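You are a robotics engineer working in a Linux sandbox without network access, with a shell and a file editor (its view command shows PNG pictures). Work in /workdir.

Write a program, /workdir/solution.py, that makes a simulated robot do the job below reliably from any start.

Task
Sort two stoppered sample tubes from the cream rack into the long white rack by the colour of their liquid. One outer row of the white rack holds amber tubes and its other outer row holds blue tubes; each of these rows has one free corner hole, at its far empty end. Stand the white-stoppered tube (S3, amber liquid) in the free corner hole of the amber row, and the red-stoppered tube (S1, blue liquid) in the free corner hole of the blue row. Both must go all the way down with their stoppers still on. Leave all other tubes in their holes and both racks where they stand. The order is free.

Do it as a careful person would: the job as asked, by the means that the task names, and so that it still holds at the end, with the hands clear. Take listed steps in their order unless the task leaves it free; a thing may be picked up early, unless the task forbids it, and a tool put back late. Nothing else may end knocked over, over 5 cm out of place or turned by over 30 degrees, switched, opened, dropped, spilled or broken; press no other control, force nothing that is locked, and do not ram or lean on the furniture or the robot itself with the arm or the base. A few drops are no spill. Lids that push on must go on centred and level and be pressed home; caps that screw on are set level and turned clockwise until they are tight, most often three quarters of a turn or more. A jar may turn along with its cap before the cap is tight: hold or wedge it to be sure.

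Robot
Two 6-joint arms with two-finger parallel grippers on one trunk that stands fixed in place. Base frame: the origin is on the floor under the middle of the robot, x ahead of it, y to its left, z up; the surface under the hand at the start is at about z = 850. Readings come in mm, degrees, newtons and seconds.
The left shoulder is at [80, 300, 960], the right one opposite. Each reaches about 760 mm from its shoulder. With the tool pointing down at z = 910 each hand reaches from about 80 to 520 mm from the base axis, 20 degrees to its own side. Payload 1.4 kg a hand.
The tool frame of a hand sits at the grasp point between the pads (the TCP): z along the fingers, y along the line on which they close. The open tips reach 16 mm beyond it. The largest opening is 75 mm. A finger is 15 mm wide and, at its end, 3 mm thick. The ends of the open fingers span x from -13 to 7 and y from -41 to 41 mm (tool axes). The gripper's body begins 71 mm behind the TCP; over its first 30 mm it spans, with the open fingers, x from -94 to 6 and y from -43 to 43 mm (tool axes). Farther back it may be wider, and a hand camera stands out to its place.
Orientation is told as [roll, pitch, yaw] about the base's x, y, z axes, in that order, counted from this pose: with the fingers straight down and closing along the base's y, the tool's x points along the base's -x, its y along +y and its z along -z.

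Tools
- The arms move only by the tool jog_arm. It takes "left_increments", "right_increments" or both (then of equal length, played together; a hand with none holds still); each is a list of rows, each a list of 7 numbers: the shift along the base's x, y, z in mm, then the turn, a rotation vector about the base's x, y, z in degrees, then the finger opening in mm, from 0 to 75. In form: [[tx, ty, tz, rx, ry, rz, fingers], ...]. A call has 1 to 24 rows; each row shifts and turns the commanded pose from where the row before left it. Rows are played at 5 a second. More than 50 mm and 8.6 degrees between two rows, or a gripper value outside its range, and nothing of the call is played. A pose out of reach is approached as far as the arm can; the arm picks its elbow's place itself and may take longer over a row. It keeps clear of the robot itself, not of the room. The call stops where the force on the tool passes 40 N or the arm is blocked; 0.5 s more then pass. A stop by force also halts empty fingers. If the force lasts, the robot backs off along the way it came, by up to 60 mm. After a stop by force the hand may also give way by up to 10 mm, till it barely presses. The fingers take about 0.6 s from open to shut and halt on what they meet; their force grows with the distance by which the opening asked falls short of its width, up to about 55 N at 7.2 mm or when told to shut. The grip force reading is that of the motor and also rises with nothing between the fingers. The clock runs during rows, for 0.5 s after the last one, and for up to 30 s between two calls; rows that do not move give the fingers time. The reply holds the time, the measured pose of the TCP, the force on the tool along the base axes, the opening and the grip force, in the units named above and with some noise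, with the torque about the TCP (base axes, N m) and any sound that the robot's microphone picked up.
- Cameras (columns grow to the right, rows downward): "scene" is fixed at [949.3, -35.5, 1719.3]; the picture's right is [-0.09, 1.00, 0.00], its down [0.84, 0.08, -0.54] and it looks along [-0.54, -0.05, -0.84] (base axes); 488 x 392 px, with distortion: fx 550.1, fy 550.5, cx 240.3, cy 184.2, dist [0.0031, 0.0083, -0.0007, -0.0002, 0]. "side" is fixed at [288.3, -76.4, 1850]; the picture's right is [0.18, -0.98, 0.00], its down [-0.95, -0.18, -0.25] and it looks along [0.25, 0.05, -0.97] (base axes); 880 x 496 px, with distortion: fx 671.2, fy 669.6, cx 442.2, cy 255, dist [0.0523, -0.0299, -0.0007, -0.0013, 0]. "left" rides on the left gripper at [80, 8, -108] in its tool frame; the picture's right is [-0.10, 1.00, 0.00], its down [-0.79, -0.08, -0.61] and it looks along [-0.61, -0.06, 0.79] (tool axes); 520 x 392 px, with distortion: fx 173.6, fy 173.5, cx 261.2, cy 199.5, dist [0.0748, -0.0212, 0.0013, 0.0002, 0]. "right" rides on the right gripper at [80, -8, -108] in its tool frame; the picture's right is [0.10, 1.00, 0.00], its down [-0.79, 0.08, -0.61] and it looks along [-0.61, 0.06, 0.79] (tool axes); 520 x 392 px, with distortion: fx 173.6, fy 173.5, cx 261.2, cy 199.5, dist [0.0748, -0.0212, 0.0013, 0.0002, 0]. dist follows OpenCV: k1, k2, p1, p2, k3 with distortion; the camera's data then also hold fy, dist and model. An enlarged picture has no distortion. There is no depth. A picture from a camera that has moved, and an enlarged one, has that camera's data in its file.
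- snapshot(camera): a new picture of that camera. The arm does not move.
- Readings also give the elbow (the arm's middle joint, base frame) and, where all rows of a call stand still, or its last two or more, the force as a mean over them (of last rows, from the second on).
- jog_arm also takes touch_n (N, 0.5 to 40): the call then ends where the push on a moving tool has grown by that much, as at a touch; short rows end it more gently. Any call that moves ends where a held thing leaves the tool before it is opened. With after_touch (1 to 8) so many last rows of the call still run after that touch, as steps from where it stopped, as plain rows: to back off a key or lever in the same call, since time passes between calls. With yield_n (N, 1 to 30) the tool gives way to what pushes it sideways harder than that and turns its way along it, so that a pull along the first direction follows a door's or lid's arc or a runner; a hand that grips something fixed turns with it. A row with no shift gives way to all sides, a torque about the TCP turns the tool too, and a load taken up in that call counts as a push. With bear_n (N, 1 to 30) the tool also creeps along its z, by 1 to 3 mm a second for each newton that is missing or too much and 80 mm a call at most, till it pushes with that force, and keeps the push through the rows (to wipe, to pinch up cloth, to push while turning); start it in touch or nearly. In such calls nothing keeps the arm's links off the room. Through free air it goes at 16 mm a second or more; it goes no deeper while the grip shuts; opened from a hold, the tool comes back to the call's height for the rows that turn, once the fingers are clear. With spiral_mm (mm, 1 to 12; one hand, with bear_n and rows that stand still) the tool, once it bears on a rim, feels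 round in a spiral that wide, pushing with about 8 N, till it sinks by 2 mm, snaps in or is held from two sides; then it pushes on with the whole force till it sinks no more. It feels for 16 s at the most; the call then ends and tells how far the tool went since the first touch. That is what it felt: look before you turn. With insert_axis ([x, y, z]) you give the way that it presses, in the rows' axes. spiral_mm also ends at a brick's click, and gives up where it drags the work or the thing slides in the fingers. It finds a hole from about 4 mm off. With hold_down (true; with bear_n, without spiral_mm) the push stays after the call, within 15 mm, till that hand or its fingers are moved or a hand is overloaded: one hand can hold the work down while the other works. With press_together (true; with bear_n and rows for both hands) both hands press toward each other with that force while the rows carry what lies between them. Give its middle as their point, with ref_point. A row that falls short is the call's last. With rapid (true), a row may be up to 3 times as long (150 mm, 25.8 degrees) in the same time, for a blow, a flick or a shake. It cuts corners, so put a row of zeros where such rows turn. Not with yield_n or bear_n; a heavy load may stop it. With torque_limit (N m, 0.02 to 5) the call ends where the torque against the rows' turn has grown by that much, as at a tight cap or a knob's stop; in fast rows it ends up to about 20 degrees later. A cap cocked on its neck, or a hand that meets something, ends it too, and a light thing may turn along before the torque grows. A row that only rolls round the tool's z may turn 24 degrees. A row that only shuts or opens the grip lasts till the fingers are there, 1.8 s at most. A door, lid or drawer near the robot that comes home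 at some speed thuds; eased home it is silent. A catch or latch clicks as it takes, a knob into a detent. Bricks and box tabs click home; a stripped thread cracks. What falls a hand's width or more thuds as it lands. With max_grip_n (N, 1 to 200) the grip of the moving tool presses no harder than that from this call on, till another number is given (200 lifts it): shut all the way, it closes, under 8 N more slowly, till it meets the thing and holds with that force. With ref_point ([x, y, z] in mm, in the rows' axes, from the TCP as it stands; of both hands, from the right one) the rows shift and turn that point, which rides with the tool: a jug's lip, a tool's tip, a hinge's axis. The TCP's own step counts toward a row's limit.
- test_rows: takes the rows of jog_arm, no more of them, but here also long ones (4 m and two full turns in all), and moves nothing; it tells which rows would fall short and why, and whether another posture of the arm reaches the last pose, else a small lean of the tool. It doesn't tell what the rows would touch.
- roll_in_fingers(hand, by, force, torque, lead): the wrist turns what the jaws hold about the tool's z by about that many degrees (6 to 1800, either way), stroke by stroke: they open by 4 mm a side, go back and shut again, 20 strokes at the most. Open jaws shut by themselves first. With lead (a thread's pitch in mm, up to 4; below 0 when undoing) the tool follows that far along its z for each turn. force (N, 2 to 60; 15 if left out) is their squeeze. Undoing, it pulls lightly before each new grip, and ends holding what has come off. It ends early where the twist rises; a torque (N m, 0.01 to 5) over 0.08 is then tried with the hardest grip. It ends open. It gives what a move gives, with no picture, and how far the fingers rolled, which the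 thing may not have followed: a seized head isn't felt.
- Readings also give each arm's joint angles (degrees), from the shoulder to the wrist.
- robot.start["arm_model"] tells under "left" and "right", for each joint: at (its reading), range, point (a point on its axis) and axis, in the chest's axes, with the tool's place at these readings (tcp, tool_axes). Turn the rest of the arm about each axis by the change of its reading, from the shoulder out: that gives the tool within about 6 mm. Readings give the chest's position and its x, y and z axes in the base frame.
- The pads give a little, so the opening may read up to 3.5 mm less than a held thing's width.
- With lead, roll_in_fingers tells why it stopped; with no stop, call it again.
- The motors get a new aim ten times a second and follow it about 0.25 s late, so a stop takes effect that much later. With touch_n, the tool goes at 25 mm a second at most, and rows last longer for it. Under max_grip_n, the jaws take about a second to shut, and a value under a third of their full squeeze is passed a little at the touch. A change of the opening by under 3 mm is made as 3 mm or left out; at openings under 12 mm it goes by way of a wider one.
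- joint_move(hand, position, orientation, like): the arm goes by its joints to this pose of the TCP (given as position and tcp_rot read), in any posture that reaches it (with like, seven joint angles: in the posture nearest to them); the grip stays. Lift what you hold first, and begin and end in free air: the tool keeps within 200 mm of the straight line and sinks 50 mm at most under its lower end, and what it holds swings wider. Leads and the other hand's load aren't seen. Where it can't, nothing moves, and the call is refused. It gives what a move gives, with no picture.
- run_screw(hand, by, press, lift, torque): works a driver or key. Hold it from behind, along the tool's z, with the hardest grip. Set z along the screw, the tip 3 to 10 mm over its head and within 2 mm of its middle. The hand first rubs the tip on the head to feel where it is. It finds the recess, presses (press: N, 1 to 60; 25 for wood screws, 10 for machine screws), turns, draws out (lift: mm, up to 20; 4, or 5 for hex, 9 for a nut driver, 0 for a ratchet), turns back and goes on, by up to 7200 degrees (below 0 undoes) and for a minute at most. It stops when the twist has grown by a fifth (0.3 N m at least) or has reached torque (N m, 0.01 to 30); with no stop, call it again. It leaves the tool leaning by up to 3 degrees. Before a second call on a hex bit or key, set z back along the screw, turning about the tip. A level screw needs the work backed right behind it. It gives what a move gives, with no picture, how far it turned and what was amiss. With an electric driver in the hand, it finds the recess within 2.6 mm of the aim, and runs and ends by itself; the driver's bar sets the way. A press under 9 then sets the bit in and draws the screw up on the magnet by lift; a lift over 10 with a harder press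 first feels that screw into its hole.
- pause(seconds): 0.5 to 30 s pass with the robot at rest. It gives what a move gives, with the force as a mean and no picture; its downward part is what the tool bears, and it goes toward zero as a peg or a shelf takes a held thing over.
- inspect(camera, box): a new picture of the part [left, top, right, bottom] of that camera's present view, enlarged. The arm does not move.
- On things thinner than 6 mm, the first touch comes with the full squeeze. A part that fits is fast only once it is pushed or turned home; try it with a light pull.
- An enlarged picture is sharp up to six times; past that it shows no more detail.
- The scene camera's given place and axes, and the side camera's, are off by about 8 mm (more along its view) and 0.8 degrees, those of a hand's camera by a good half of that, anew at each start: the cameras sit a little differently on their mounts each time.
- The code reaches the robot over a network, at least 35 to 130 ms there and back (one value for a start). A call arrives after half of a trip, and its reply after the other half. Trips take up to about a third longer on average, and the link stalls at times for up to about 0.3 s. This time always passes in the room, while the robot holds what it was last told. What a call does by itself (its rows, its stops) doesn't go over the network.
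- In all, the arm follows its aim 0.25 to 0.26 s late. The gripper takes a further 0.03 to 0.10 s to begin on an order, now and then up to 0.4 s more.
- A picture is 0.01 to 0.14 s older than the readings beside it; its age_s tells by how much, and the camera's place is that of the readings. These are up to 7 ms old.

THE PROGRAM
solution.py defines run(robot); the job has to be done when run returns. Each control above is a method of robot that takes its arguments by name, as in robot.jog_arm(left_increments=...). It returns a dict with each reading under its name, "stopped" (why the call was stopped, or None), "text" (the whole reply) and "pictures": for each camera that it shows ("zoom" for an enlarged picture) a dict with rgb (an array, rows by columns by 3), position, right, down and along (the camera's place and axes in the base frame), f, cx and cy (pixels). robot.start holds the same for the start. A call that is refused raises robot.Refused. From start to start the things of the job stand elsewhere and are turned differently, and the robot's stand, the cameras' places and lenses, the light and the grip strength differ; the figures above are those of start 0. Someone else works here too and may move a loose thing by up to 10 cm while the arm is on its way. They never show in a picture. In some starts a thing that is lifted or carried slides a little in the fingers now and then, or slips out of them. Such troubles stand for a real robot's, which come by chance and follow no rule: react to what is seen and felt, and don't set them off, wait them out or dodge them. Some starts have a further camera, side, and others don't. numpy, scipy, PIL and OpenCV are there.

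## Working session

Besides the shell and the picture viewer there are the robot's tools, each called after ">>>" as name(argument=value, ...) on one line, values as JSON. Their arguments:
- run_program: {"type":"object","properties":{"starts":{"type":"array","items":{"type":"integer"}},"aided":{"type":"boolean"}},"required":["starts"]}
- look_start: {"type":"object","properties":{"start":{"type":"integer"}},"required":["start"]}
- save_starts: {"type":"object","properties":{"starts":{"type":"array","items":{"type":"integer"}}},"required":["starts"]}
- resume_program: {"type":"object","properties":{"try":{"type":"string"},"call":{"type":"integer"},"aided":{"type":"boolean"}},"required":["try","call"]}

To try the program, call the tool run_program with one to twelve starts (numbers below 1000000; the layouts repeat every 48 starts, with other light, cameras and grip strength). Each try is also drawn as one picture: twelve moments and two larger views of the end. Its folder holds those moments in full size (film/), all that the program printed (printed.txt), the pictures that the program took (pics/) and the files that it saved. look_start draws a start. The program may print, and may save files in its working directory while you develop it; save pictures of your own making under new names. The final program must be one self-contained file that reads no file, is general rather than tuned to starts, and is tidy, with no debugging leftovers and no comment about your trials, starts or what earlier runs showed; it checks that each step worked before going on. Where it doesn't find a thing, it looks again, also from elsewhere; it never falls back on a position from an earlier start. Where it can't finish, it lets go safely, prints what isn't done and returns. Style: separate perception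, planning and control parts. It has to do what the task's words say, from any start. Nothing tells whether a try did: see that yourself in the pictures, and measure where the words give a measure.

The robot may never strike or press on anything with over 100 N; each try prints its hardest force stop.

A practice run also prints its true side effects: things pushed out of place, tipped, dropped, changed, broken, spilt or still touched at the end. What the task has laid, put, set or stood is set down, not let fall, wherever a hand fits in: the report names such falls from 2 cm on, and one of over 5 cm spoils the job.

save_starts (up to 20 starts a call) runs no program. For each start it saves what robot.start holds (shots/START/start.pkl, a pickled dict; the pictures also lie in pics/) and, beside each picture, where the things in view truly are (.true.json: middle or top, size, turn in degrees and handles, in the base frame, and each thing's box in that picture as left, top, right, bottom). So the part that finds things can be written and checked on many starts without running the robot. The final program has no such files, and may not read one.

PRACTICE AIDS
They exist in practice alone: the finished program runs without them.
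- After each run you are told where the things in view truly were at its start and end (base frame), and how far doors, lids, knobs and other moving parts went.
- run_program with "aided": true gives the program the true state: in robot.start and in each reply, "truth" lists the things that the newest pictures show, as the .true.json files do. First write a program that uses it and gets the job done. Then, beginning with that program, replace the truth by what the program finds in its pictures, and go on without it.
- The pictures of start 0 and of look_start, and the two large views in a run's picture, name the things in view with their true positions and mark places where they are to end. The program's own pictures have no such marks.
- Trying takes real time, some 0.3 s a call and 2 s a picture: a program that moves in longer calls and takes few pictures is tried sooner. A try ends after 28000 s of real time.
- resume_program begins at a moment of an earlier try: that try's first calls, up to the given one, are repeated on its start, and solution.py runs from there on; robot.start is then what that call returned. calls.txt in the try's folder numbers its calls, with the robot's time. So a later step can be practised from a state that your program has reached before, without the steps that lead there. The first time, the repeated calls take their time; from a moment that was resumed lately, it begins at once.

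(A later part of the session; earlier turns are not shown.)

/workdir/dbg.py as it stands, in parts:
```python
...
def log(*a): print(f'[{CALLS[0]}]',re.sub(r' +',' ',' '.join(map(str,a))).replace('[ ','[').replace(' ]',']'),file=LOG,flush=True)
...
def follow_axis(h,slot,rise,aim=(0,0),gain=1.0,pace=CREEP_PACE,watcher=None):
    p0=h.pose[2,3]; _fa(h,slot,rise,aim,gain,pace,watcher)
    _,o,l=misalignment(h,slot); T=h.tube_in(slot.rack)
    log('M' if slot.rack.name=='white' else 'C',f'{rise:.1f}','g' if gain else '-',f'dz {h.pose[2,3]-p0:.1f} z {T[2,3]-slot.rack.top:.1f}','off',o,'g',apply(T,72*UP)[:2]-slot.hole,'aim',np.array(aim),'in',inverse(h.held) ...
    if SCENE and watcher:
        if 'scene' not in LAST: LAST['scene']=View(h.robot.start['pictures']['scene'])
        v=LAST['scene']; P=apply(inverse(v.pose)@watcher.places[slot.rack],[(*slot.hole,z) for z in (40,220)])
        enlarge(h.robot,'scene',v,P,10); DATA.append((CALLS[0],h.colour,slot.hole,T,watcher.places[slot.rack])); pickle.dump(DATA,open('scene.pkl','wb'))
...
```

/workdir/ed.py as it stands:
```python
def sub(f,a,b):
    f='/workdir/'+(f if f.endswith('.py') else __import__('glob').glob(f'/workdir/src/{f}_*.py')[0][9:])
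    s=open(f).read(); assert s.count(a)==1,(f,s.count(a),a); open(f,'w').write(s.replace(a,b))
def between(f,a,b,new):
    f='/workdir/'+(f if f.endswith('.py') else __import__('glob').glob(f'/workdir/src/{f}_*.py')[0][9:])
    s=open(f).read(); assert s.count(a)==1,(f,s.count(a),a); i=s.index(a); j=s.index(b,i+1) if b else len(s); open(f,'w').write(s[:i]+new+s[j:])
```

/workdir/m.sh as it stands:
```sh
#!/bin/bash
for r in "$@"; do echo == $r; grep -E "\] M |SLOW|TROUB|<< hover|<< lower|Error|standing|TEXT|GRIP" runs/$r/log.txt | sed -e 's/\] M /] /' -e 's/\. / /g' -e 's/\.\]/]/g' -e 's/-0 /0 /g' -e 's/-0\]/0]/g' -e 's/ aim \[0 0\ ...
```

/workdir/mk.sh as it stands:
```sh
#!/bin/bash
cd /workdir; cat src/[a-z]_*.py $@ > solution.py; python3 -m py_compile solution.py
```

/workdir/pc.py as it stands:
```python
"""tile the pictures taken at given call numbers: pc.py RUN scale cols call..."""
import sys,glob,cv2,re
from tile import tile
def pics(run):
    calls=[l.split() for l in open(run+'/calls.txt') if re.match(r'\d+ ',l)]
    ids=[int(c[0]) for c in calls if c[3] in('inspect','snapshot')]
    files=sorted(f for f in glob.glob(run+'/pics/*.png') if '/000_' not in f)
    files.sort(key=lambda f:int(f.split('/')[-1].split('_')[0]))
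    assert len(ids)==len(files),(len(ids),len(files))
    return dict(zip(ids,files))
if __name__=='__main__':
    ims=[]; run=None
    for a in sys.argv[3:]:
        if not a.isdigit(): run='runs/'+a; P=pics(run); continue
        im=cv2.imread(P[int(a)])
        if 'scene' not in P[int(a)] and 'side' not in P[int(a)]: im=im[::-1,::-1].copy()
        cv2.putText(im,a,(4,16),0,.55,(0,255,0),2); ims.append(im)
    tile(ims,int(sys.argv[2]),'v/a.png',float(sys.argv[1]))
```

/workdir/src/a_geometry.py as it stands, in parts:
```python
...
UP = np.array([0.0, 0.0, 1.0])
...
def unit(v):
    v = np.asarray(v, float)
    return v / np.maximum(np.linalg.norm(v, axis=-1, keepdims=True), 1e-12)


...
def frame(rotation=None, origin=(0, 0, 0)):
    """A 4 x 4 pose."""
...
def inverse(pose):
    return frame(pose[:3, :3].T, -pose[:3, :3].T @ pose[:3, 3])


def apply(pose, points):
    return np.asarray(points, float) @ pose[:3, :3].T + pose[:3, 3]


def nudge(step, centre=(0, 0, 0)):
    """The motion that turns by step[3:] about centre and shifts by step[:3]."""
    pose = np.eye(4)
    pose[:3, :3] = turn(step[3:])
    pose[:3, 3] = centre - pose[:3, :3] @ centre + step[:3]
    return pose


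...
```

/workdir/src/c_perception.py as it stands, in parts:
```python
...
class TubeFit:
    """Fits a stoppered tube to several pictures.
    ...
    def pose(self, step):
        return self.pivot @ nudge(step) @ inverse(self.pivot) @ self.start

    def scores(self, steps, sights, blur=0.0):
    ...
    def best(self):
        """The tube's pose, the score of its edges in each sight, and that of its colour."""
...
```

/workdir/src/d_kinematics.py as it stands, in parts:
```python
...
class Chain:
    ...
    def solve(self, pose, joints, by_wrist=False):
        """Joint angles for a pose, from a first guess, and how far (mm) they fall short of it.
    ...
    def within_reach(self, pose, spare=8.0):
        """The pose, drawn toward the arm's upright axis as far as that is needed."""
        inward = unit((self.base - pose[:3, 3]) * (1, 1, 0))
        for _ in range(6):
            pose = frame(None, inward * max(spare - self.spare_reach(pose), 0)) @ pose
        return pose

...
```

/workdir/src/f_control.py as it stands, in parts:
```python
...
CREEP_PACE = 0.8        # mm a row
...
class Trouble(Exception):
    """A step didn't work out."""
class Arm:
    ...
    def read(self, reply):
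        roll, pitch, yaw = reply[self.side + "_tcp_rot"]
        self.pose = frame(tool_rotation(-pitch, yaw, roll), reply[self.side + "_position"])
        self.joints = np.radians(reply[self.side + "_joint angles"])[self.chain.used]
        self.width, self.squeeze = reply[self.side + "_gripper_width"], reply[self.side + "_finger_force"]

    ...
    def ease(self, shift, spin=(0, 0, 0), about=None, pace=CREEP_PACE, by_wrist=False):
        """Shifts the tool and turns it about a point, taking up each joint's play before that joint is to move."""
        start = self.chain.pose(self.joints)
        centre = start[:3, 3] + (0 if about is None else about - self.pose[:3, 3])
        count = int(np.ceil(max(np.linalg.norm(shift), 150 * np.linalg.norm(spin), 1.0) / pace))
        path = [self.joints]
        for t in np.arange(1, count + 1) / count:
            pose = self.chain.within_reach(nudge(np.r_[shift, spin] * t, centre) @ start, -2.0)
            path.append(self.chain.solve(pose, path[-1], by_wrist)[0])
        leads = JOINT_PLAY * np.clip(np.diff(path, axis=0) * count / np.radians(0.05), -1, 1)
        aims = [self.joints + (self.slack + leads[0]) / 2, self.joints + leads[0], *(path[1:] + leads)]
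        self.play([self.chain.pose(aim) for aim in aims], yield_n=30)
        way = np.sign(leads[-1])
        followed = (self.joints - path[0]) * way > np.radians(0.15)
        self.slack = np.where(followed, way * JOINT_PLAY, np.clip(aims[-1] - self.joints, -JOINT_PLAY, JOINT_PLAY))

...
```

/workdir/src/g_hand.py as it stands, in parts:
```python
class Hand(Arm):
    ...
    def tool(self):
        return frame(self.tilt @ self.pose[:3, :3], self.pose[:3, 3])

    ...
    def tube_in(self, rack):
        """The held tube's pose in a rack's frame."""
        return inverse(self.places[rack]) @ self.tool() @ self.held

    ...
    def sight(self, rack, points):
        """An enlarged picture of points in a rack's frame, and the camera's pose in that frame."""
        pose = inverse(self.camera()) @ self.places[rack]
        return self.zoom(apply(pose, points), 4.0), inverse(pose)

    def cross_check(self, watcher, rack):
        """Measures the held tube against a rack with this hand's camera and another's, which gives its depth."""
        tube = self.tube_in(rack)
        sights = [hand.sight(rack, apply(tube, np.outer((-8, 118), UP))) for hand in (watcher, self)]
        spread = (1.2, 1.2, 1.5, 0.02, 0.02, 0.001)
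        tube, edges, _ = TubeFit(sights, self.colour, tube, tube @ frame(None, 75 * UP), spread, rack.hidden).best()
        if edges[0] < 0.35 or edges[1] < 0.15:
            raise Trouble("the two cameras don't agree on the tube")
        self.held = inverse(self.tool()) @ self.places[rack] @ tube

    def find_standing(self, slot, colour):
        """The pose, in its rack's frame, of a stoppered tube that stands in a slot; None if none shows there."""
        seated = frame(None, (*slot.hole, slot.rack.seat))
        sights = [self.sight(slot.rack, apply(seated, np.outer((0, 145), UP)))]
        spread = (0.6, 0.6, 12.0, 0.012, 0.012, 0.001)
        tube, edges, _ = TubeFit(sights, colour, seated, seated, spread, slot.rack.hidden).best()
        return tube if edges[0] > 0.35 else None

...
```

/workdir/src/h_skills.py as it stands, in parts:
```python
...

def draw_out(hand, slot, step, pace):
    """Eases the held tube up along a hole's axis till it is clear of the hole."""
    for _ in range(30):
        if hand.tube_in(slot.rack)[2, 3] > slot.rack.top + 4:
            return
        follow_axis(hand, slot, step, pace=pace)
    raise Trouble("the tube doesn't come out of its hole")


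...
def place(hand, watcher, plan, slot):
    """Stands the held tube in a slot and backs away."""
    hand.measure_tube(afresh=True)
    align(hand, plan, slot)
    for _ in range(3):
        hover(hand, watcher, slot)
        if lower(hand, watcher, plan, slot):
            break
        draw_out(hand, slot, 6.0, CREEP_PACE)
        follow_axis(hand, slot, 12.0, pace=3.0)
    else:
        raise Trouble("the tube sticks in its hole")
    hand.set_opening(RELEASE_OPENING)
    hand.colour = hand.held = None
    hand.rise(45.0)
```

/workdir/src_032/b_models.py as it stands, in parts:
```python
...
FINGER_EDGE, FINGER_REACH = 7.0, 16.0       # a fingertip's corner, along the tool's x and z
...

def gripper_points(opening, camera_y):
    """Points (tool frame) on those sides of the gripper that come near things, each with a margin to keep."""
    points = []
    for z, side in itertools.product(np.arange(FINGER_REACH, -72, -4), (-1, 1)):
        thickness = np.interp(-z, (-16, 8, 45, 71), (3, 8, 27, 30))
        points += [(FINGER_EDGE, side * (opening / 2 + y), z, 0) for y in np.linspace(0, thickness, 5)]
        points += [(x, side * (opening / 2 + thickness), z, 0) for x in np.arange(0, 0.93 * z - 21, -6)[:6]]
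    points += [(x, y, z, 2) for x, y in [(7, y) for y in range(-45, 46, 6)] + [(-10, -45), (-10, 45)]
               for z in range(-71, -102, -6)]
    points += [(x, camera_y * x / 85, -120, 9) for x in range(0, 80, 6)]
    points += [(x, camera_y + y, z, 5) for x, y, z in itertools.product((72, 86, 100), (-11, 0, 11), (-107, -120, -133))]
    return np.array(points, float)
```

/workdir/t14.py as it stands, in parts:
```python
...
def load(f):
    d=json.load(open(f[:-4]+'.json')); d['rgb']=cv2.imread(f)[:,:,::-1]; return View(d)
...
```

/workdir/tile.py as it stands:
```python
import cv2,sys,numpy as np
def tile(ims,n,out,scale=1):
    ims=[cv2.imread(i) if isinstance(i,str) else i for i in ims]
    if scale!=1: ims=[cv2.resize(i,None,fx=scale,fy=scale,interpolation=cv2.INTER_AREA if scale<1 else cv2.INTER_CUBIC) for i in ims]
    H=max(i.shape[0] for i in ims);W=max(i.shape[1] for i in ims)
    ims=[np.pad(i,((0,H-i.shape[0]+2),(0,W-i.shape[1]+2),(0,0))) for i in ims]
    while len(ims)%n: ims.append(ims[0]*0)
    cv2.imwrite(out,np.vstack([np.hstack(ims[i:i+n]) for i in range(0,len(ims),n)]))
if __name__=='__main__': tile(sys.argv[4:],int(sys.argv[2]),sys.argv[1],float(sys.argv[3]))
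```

```bash
cd /workdir && grep -E "TROUB|STOPPED|plan|GRIP|standing" runs/040_start3/log.txt | cut -c1-130; grep -B8 -m1 STOPPED runs/040_start3/log.txt | cut -c1-200
```

```text
[23] plan left (10, 70, 0, 16)
[23] plan right (73, 72, -16, 0)
[27] plan left (8, 70, 0, -8)
[40] GRIP 11.5 18.6
[43] GRIP 12.0 5.8
[198] standing [-0. -0. 0.3]
[198] plan left None
[198] plan right (36, 68, -8, 0)
[202] plan right (18, 72, -8, 0)
[215] GRIP 12.0 5.3
[314] TROUBLE the two cameras don't agree on the tube None
[351] TROUBLE the right camera doesn't see the white rack where it should be [0.06, 0.21, 0.26, 0.32, 0.37]
[356] TROUBLE the two cameras don't agree on the tube None
[379] TROUBLE the right camera doesn't see the white rack where it should be [0.08, 0.35, 0.09, 0.17, 0.15]
[383] TROUBLE the right camera doesn't see the white rack where it should be [0.11, 0.16, 0.12, 0.12, 0.14]
[450] TROUBLE the two cameras don't agree on the tube None
[478] STOPPED stopped in row 11 (right hand): the arm was blocked; the commanded pose is now the measured one
[478] TROUBLE the right arm was stopped: stopped in row 11 (right hand): the arm was blocked; the commanded pose is now the measur
[503] TROUBLE the right camera doesn't see the white rack where it should be [0.08, 0.19, 0.11, 0.17, 0.13]
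[507] TROUBLE the right camera doesn't see the white rack where it should be [0.13, 0.43, 0.19, 0.15, 0.2]
[465] search side white None (array([714.1, -46.8, 853.7]), array([0.1, -0.3, 0.6]))
[468] r white [0.43, 0.78] tip [-264.6 -60. 50.3] lean [32.1 5.8] lead [-1.6 0.1 4.4] w 11.8 spare 40 place [702.6 -41.2 869.3] tilt [0.1 6.6 0.]
[472] l white [0.67, 0.94] grip pt [-301.9 28.4 246.1] pitch 52.3 lead [1.2 -1.9 -5.5] w 25.9 spare 25 place [702.2 -62.1 857.9] tilt [-1.8 4. 0.]
[472] >> place
[473]  tube [78.] 0.45 moved tip [2.7 -0.3 0.2] top [-0.1 0.1 0.2]
[475]  tube [74. 84.] 0.43 moved tip [-3.1 0.2 -0.5] top [-1.4 -0.1 -0.5]
[475] >> align
[477] r white [0.29, 0.85] tip [-88.9 -18.5 40.] lean [13. 2.5] lead [2.2 3.5 -5.6] w 11.8 spare 11 
[478] STOPPED stopped in row 11 (right hand): the arm was blocked; the commanded pose is now the measured one
```

```bash
cd /workdir && ./m.sh 040_start9 | sed -n 50,100p | cut -c1-100; sed -n 476,479p runs/040_start3/calls.txt; grep -n "^47[5-9] " runs/040_start3/calls.txt
```

```text
264 -3.2 g dz -5.1 z -2.5 off [0.9 1.4] g [0.9 1.2] in [-8.4 2.6 84.1] sp 125 [53 85]
268 0.0 g dz -0.7 z -3.2 off [-0.1 0.8] g [0 0.6] in [-8.5 2.7 84.1] sp 125 [50 86]
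272 0.0 g dz -0.9 z -4.3 off [-0.7 -0.4] g [-0.5 -0.6] in [-8.5 2.6 84.2] sp 124 [51 88]
276 0.0 g dz 2.2 z -2.8 off [0.4 -0.9] g [0.3 -1] in [-8.3 2.7 84.4] sp 124 [49 87]
280 0.0 g dz 0.2 z -3.0 off [0.4 -0.8] g [0.3 -0.7] in [-8.2 2.7 84.9] sp 124 [49 87]
284 -2.2 g dz 0.1 z -3.0 off [-0.1 0.1] g [-0.3 -0.2] in [-8.3 2.8 85.5] sp 126 [46 87]
288 -2.2 - dz -3.4 z -6.5 off [0.8 0.5] g [0.6 0.7] in [-8.2 2.4 87.3] sp 128 [42 87]
292 TROUBLE the two cameras don't agree on the tube None
294 6.0 g dz 3.4 z -5.1 off [-1.1 -0.1] g [-1.2 0.1] in [-8.2 2.4 87.3] sp 127 [34 79]
296 6.0 g dz 6.6 z 1.4 off [-1.5 0] g [-1.1 0] in [-8.2 2.4 87.3] sp 122 [34 79]
298 6.0 g dz 7.4 z 8.7 off [0.3 0.4] g [0.6 0.4] in [-8.2 2.4 87.3] sp 118 [34 79]
329 -6.0 g dz -5.9 z 11.0 off [-0.5 0.7] g [-1.2 0] in [-4.6 2.5 98.5] sp 114 [44 46]
333 TROUBLE the two cameras don't agree on the tube None
349 TROUBLE the tube doesn't show between the fingers None
375 TROUBLE the two cameras don't agree on the tube None
476 448.5 s jog_arm
477 448.5 s inspect
478 452.2 s jog_arm
479 457.6 s jog_arm
475:475 446.3 s inspect
476:476 448.5 s jog_arm
477:477 448.5 s inspect
478:478 452.2 s jog_arm
479:479 457.6 s jog_arm
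```

```bash
cd /workdir && python3 pc.py 0.55 4 040_start9 271 283 291 328 272 284 292 329
```

```text
(no output)
```

View /workdir/v/a.png

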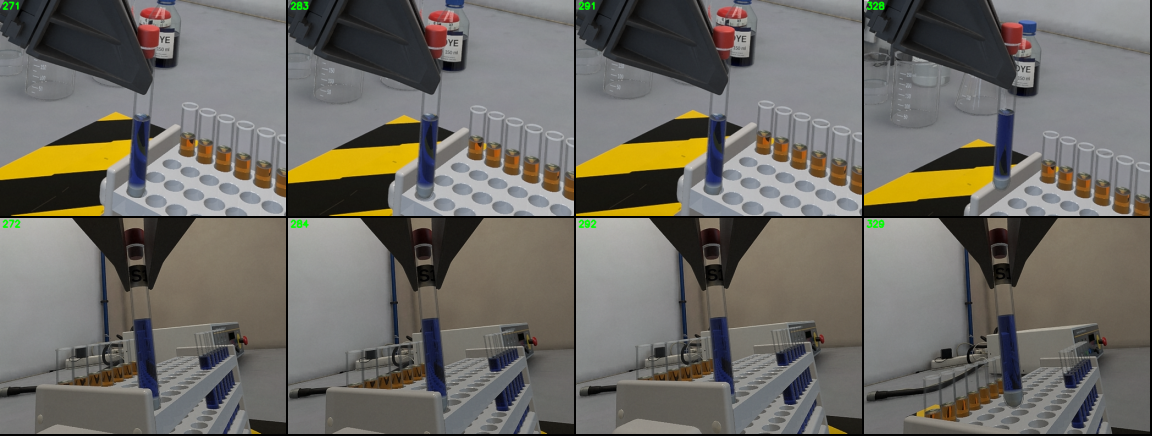

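```bash
cd /workdir && cat dev.py; cat > t45.py <<'E'
from t14 import *
from tile import tile
run='runs/'+sys.argv[1]; P=pics(run); ims=[]
ref=load(P[int(sys.argv[2])])
for c in sys.argv[2:]:
    v=load(P[int(c)]); s=ref.f/v.f
    M=np.array([[s,0,ref.centre[0]-s*v.centre[0]],[0,s,ref.centre[1]-s*v.centre[1]]])
    im=cv2.warpAffine(v.rgb[:,:,::-1],M,tuple(ref.size))[::-1,::-1][:,170:350].copy()
    im=np.clip(im*1.6,0,255).astype('uint8')
    cv2.putText(im,c,(4,16),0,.55,(0,255,0),2); ims.append(im)
tile(ims,len(ims),'v/a.png',1)
E
python3 t45.py 040_start9 272 280 284 288 292 329; sed -n '/^\[27[2-9]\]/,/^\[33[0-9]\]/p' runs/040_start9/log.txt | cut -c1-150 | grep -v "] M" | head -50
```

```text
import glob,pickle,json,time,os
for _f in sorted(glob.glob('/workdir/src/[a-z]_*.py')): exec(compile(open(_f).read(),_f,'exec'))
from tile import tile
np.set_printoptions(precision=1,suppress=True,linewidth=170)
def draw(view,T,P,up=2,col=(0,0,255),im=None):
    if im is None: im=cv2.resize(view.rgb[:,:,::-1],None,fx=up,fy=up,interpolation=cv2.INTER_CUBIC)
    for u in (view.pixels(apply(T,P[:,:3]))+.5)*up-.5:
        if np.abs(u).max()<5000: cv2.circle(im,tuple((u*16).astype(int).tolist()),12,col,-1,cv2.LINE_AA,4)
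    return im
def truth(s):
    for c in ('scene','side','left','right'):
        for t in json.load(open(f'/workdir/shots/{s%48}/pics/000_{c}.true.json'))['things']:
            if t['name']=='cream tube rack':
                p=np.array(t['centre']); p[2]=850; return {'cream':p,'white':p+[164.3,-240,0]}
[272]  tube [51. 88.] 0.9 moved tip [-0.1 -0.1 -0.] top [0. 0.1 0.]
[274] l [0.8] tip [0.4 -1.2 -2.6] lean [0. 0.1] lead [-0.1 0.8 0.4] w 11.4 spare 125
[276]  tube [49. 87.] 0.89 moved tip [-0.2 0.2 -0.1] top [-0.1 -0.1 -0.]
[278] l [0.8] tip [0.4 -0.7 -2.8] lean [-0. -0.] lead [-0.9 0.5 5.8] w 11.4 spare 125
[280]  tube [49. 87.] 0.89 moved tip [0.1 -0. -0.3] top [-0.1 -0. -0.]
[282] l [0.8] tip [-0. -0. -2.7] lean [-0.3 0.1] lead [-1.2 0.7 6.] w 11.4 spare 126
[284]  tube [46. 87.] 0.89 moved tip [-0.2 0.1 -0.3] top [0.4 -0.1 0.2]
[286] l [0.79] tip [0.7 1.1 -5.5] lean [-0.3 -0.3] lead [1. -0. -8.2] w 11.4 spare 128
[288]  tube [42. 87.] 0.84 moved tip [0.4 -0.4 -0.9] top [0.2 0.4 -0.]
[290] l [0.8] tip [0.6 0.2 -7.4] lean [-0.2 0.1] lead [0.9 0.2 -7.5] w 11.4 spare 129
[292]  tube [34. 79.] 0.84 moved tip [-0.5 0.1 -1.2] top [1.5 -0.5 0.6]
[292] TROUBLE the two cameras don't agree on the tube None
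[292] >> draw_out
[294] l [0.8] tip [-1.1 -0.1 -5.1] lean [-0.1 0.2] lead [-1.6 -0.6 7.8] w 11.4 spare 126
[296] l [0.84] tip [-1.6 -0. 1.4] lean [0.3 0.] lead [-1.1 -0.1 7.6] w 11.4 spare 121
[298] l [0.88] tip [0.3 0.4 8.7] lean [0.2 -0.] lead [-0.5 1. 8.] w 11.4 spare 117
[298] << draw_out None
[303] models [0.91]
[303] search side cream None (array([400. , 138.4, 853.5]), array([-0.2, 0.2, 0.5]))
[305] models [0.91, 0.75, 0.58, 0.69]
[305] search side white None (array([563.1, -101.1, 858.3]), array([-0.2, -0.1, 0.4]))
[308] l white [0.62, 0.93] tip [-105.2 73. 61.4] lean [28.2 -17.7] lead [-1.3 0.2 4.6] w 11.4 spare 22 place [557. -100. 853.9] tilt [1.3 1.1 0.]
[311] r white [0.84, 1.06] grip pt [-186.1 -12.7 249.2] pitch 51.8 lead [1.6 1.4 -3.2] w 74.9 spare 100 place [556.2 -90.1 851.2] tilt [0.4 1.5 0.]
[311] >> place
[312]  tube [79.] 0.9 moved tip [4.5 -0.4 1.1] top [2.5 0.2 1.1]
[314]  tube [86. 80.] 0.97 moved tip [-0.6 -0. -0.1] top [0.2 -0.1 -0.1]
[314] >> align
[316] l white [0.91] tip [-40.8 56.8 57.4] lean [7.7 -9.5] lead [-1. 2. 4.8] w 11.4 spare 70 
[318] l white [1.07] tip [2.1 3.8 48.3] lean [0.1 -0.6] lead [-0.1 -2.5 -7.7] w 11.4 spare 93 
[320] l white [1.02] tip [-1. -1.4 36.3] lean [-0.1 0.1] lead [-2.9 -0.9 5.7] w 11.4 spare 104 
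[322] l white [0.94] tip [0.4 -2. 23.8] lean [-0.5 0.3] lead [1.4 0.1 -7.5] w 11.4 spare 112 
[322] << align None
[322] >> hover
[325]  tube [42. 57.] 0.96 moved tip [-5.1 1.9 -3.2] top [-3.1 1.1 -1.3]
[327] l [0.92] tip [-1.1 0.6 14.6] lean [0.3 -0.4] lead [0.6 -1.1 -8.3] w 11.4 spare 114
[329]  tube [44. 46.] 0.85 moved tip [0.4 0.6 -3.6] top [-0.6 -0.8 0.3]
[331] l [0.91] tip [0.4 0.8 6.2] lean [-0.6 -0.5] lead [1.5 -0.2 -7.5] w 11.4 spare 117
```

View /workdir/v/a.png

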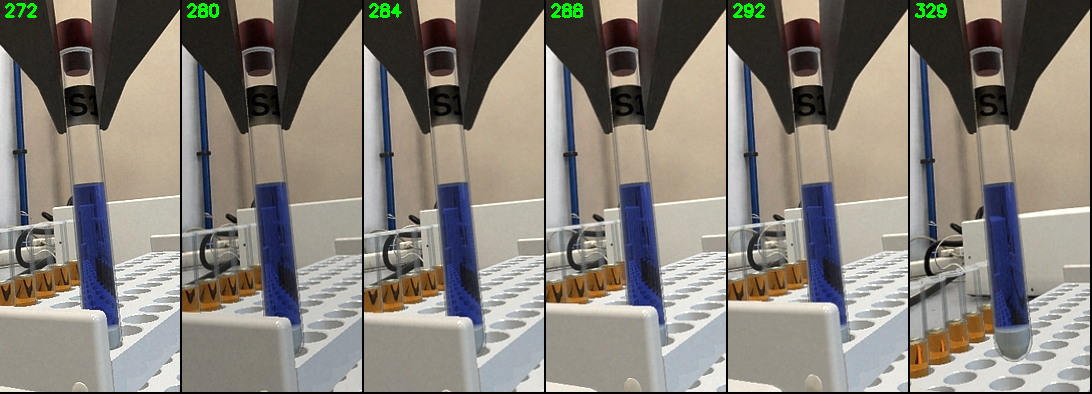

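```bash
cd /workdir && python3 - <<'E'
from ed import *
sub('c',"""        return self.pivot @ nudge(step) @ inverse(self.pivot) @ self.start
""","""        pose = self.pivot @ nudge(step) @ inverse(self.pivot) @ self.start
        return frame(pose[:3, :3], pose[:3, 3])
""")
sub('b','''def gripper_points(opening, camera_y):''','''def finger_size(z):
    """A finger's thickness, and the x of its back, at a place along the tool's z."""
    return np.interp(-z, (-16, 8, 45, 71), (3, 8, 27, 30)), 0.93 * z - 21


def behind_fingers(points, eye, opening):
    """Which points the fingers hide from an eye (all in the tool's frame)."""
    x, y, z = np.moveaxis(points[:, None] + np.arange(1.0, 50.0)[:, None] * unit(eye - points)[:, None], -1, 0)
    thickness, back = finger_size(z)
    depth = np.abs(y) - opening / 2
    return ((z < FINGER_REACH) & (x > back) & (x < FINGER_EDGE) & (depth > 0.5) & (depth < thickness)).any(1)


def gripper_points(opening, camera_y):''')
sub('b','''        thickness = np.interp(-z, (-16, 8, 45, 71), (3, 8, 27, 30))
''','''        thickness, back = finger_size(z)
''')
sub('b','np.arange(0, 0.93 * z - 21, -6)[:6]]','np.arange(0, back, -6)[:6]]')
E
cat > t46.py <<'E'
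from t14 import *
E
python3 - <<'E'
import re
s=open('/workdir/runs/040_start8/log.txt').read()
for m in re.finditer(r'\[(\d+)\] (l|r) white .*place.*',s): print(m.group(0)[:10],m.group(0)[-55:])
E
```

```text
[56] l whi 7 spare 13 place [610.8 -97.9 849.7] tilt [-0.1 0.3 0.]
[59] r whi 0 spare 76 place [615.5 -98.6 842.7] tilt [1.1 -1.7 0.]
[142] l wh 4 spare 17 place [611.1 -97.8 849.9] tilt [-0.1 0.3 0.]
[145] r wh 0 spare 71 place [615.4 -98.1 842.5] tilt [1.1 -1.8 0.]
[204] l wh .5 spare 23 place [613.3 -95.2 851.4] tilt [0.2 0.6 0.]
[248] r wh 1.9 spare 9 place [610.1 -99.8 844.7] tilt [0.4 -2. 0.]
[252] l wh .5 spare 17 place [612.5 -97.7 849.8] tilt [0.1 0.4 0.]
[389] r wh  11.9 spare 8 place [608.2 -98. 846.] tilt [0.4 -2. 0.]
[393] l wh 5.5 spare 17 place [612.4 -97.3 849.4] tilt [0. 0.3 0.]
[500] r wh .9 spare 7 place [609.2 -97.5 845.4] tilt [0.3 -2.1 0.]
[504] l wh 5.5 spare 19 place [612.7 -97. 849.5] tilt [0.1 0.3 0.]
[555] r wh 11.7 spare 7 place [608.7 -97.6 846.] tilt [0.2 -2. 0.]
[559] l wh .5 spare 20 place [612.8 -96.5 848.6] tilt [0.1 0.3 0.]
```

```bash
cd /workdir && python3 - <<'E'
from ed import *
between('g','    def cross_check(self, watcher, rack):','    def find_standing','''    def cross_check(self, watcher, rack):
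        """Measures the held tube against a rack with this hand's camera and another's, which gives its depth."""
        def hidden(points, eye):
            return rack.hidden(points, eye) | behind_fingers(apply(to_tool, points), apply(to_tool, eye), self.width)

        to_tool, tube = inverse(self.tool()) @ self.places[rack], self.tube_in(rack)
        sights = [hand.sight(rack, apply(tube, np.outer((-8, 118), UP))) for hand in (watcher, self)]
        spread = (1.2, 1.2, 1.5, 0.02, 0.02, 0.001)
        tube, edges, _ = TubeFit(sights, self.colour, tube, tube @ frame(None, 75 * UP), spread, hidden).best()
        if edges[0] < 0.3 or edges[1] < 0.15:
            raise Trouble("the two cameras don't agree on the tube")
        self.held = to_tool @ tube

''')
sub('f','''        count = int(np.ceil(max(np.linalg.norm(shift), 150 * np.linalg.norm(spin), 1.0) / pace))
        path = [self.joints]
        for t in np.arange(1, count + 1) / count:
            pose = self.chain.within_reach(nudge(np.r_[shift, spin] * t, centre) @ start, -2.0)
            path.append(self.chain.solve(pose, path[-1], by_wrist)[0])
''','''        end = self.chain.solve(goal(1.0), self.joints, by_wrist)[0]
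        length = max(np.linalg.norm(shift), 150 * np.linalg.norm(spin), 150 * np.abs(end - self.joints).max(), 1.0)
        count, path = int(np.ceil(length / pace)), [self.joints]
        for part in np.arange(1, count + 1) / count:
            path.append(self.chain.solve(goal(part), path[-1], by_wrist)[0])
''')
sub('f','''before that joint is to move."""
''','''before that joint is to move."""
        def goal(part):
            return self.chain.within_reach(nudge(np.r_[shift, spin] * part, centre) @ start, -2.0)

''')
sub('h','''def draw_out(hand, slot, step, pace):''','''def draw_out(hand, slot, step, pace, watcher=None):''')
sub('h','''        follow_axis(hand, slot, step, pace=pace)
''','''        follow_axis(hand, slot, step, pace=pace, watcher=watcher)
''')
sub('h','''        draw_out(hand, slot, 6.0, CREEP_PACE)
''','''        draw_out(hand, slot, 6.0, CREEP_PACE, watcher)
''')
E
./mk.sh dbg.py
```

```text
(no output)
```

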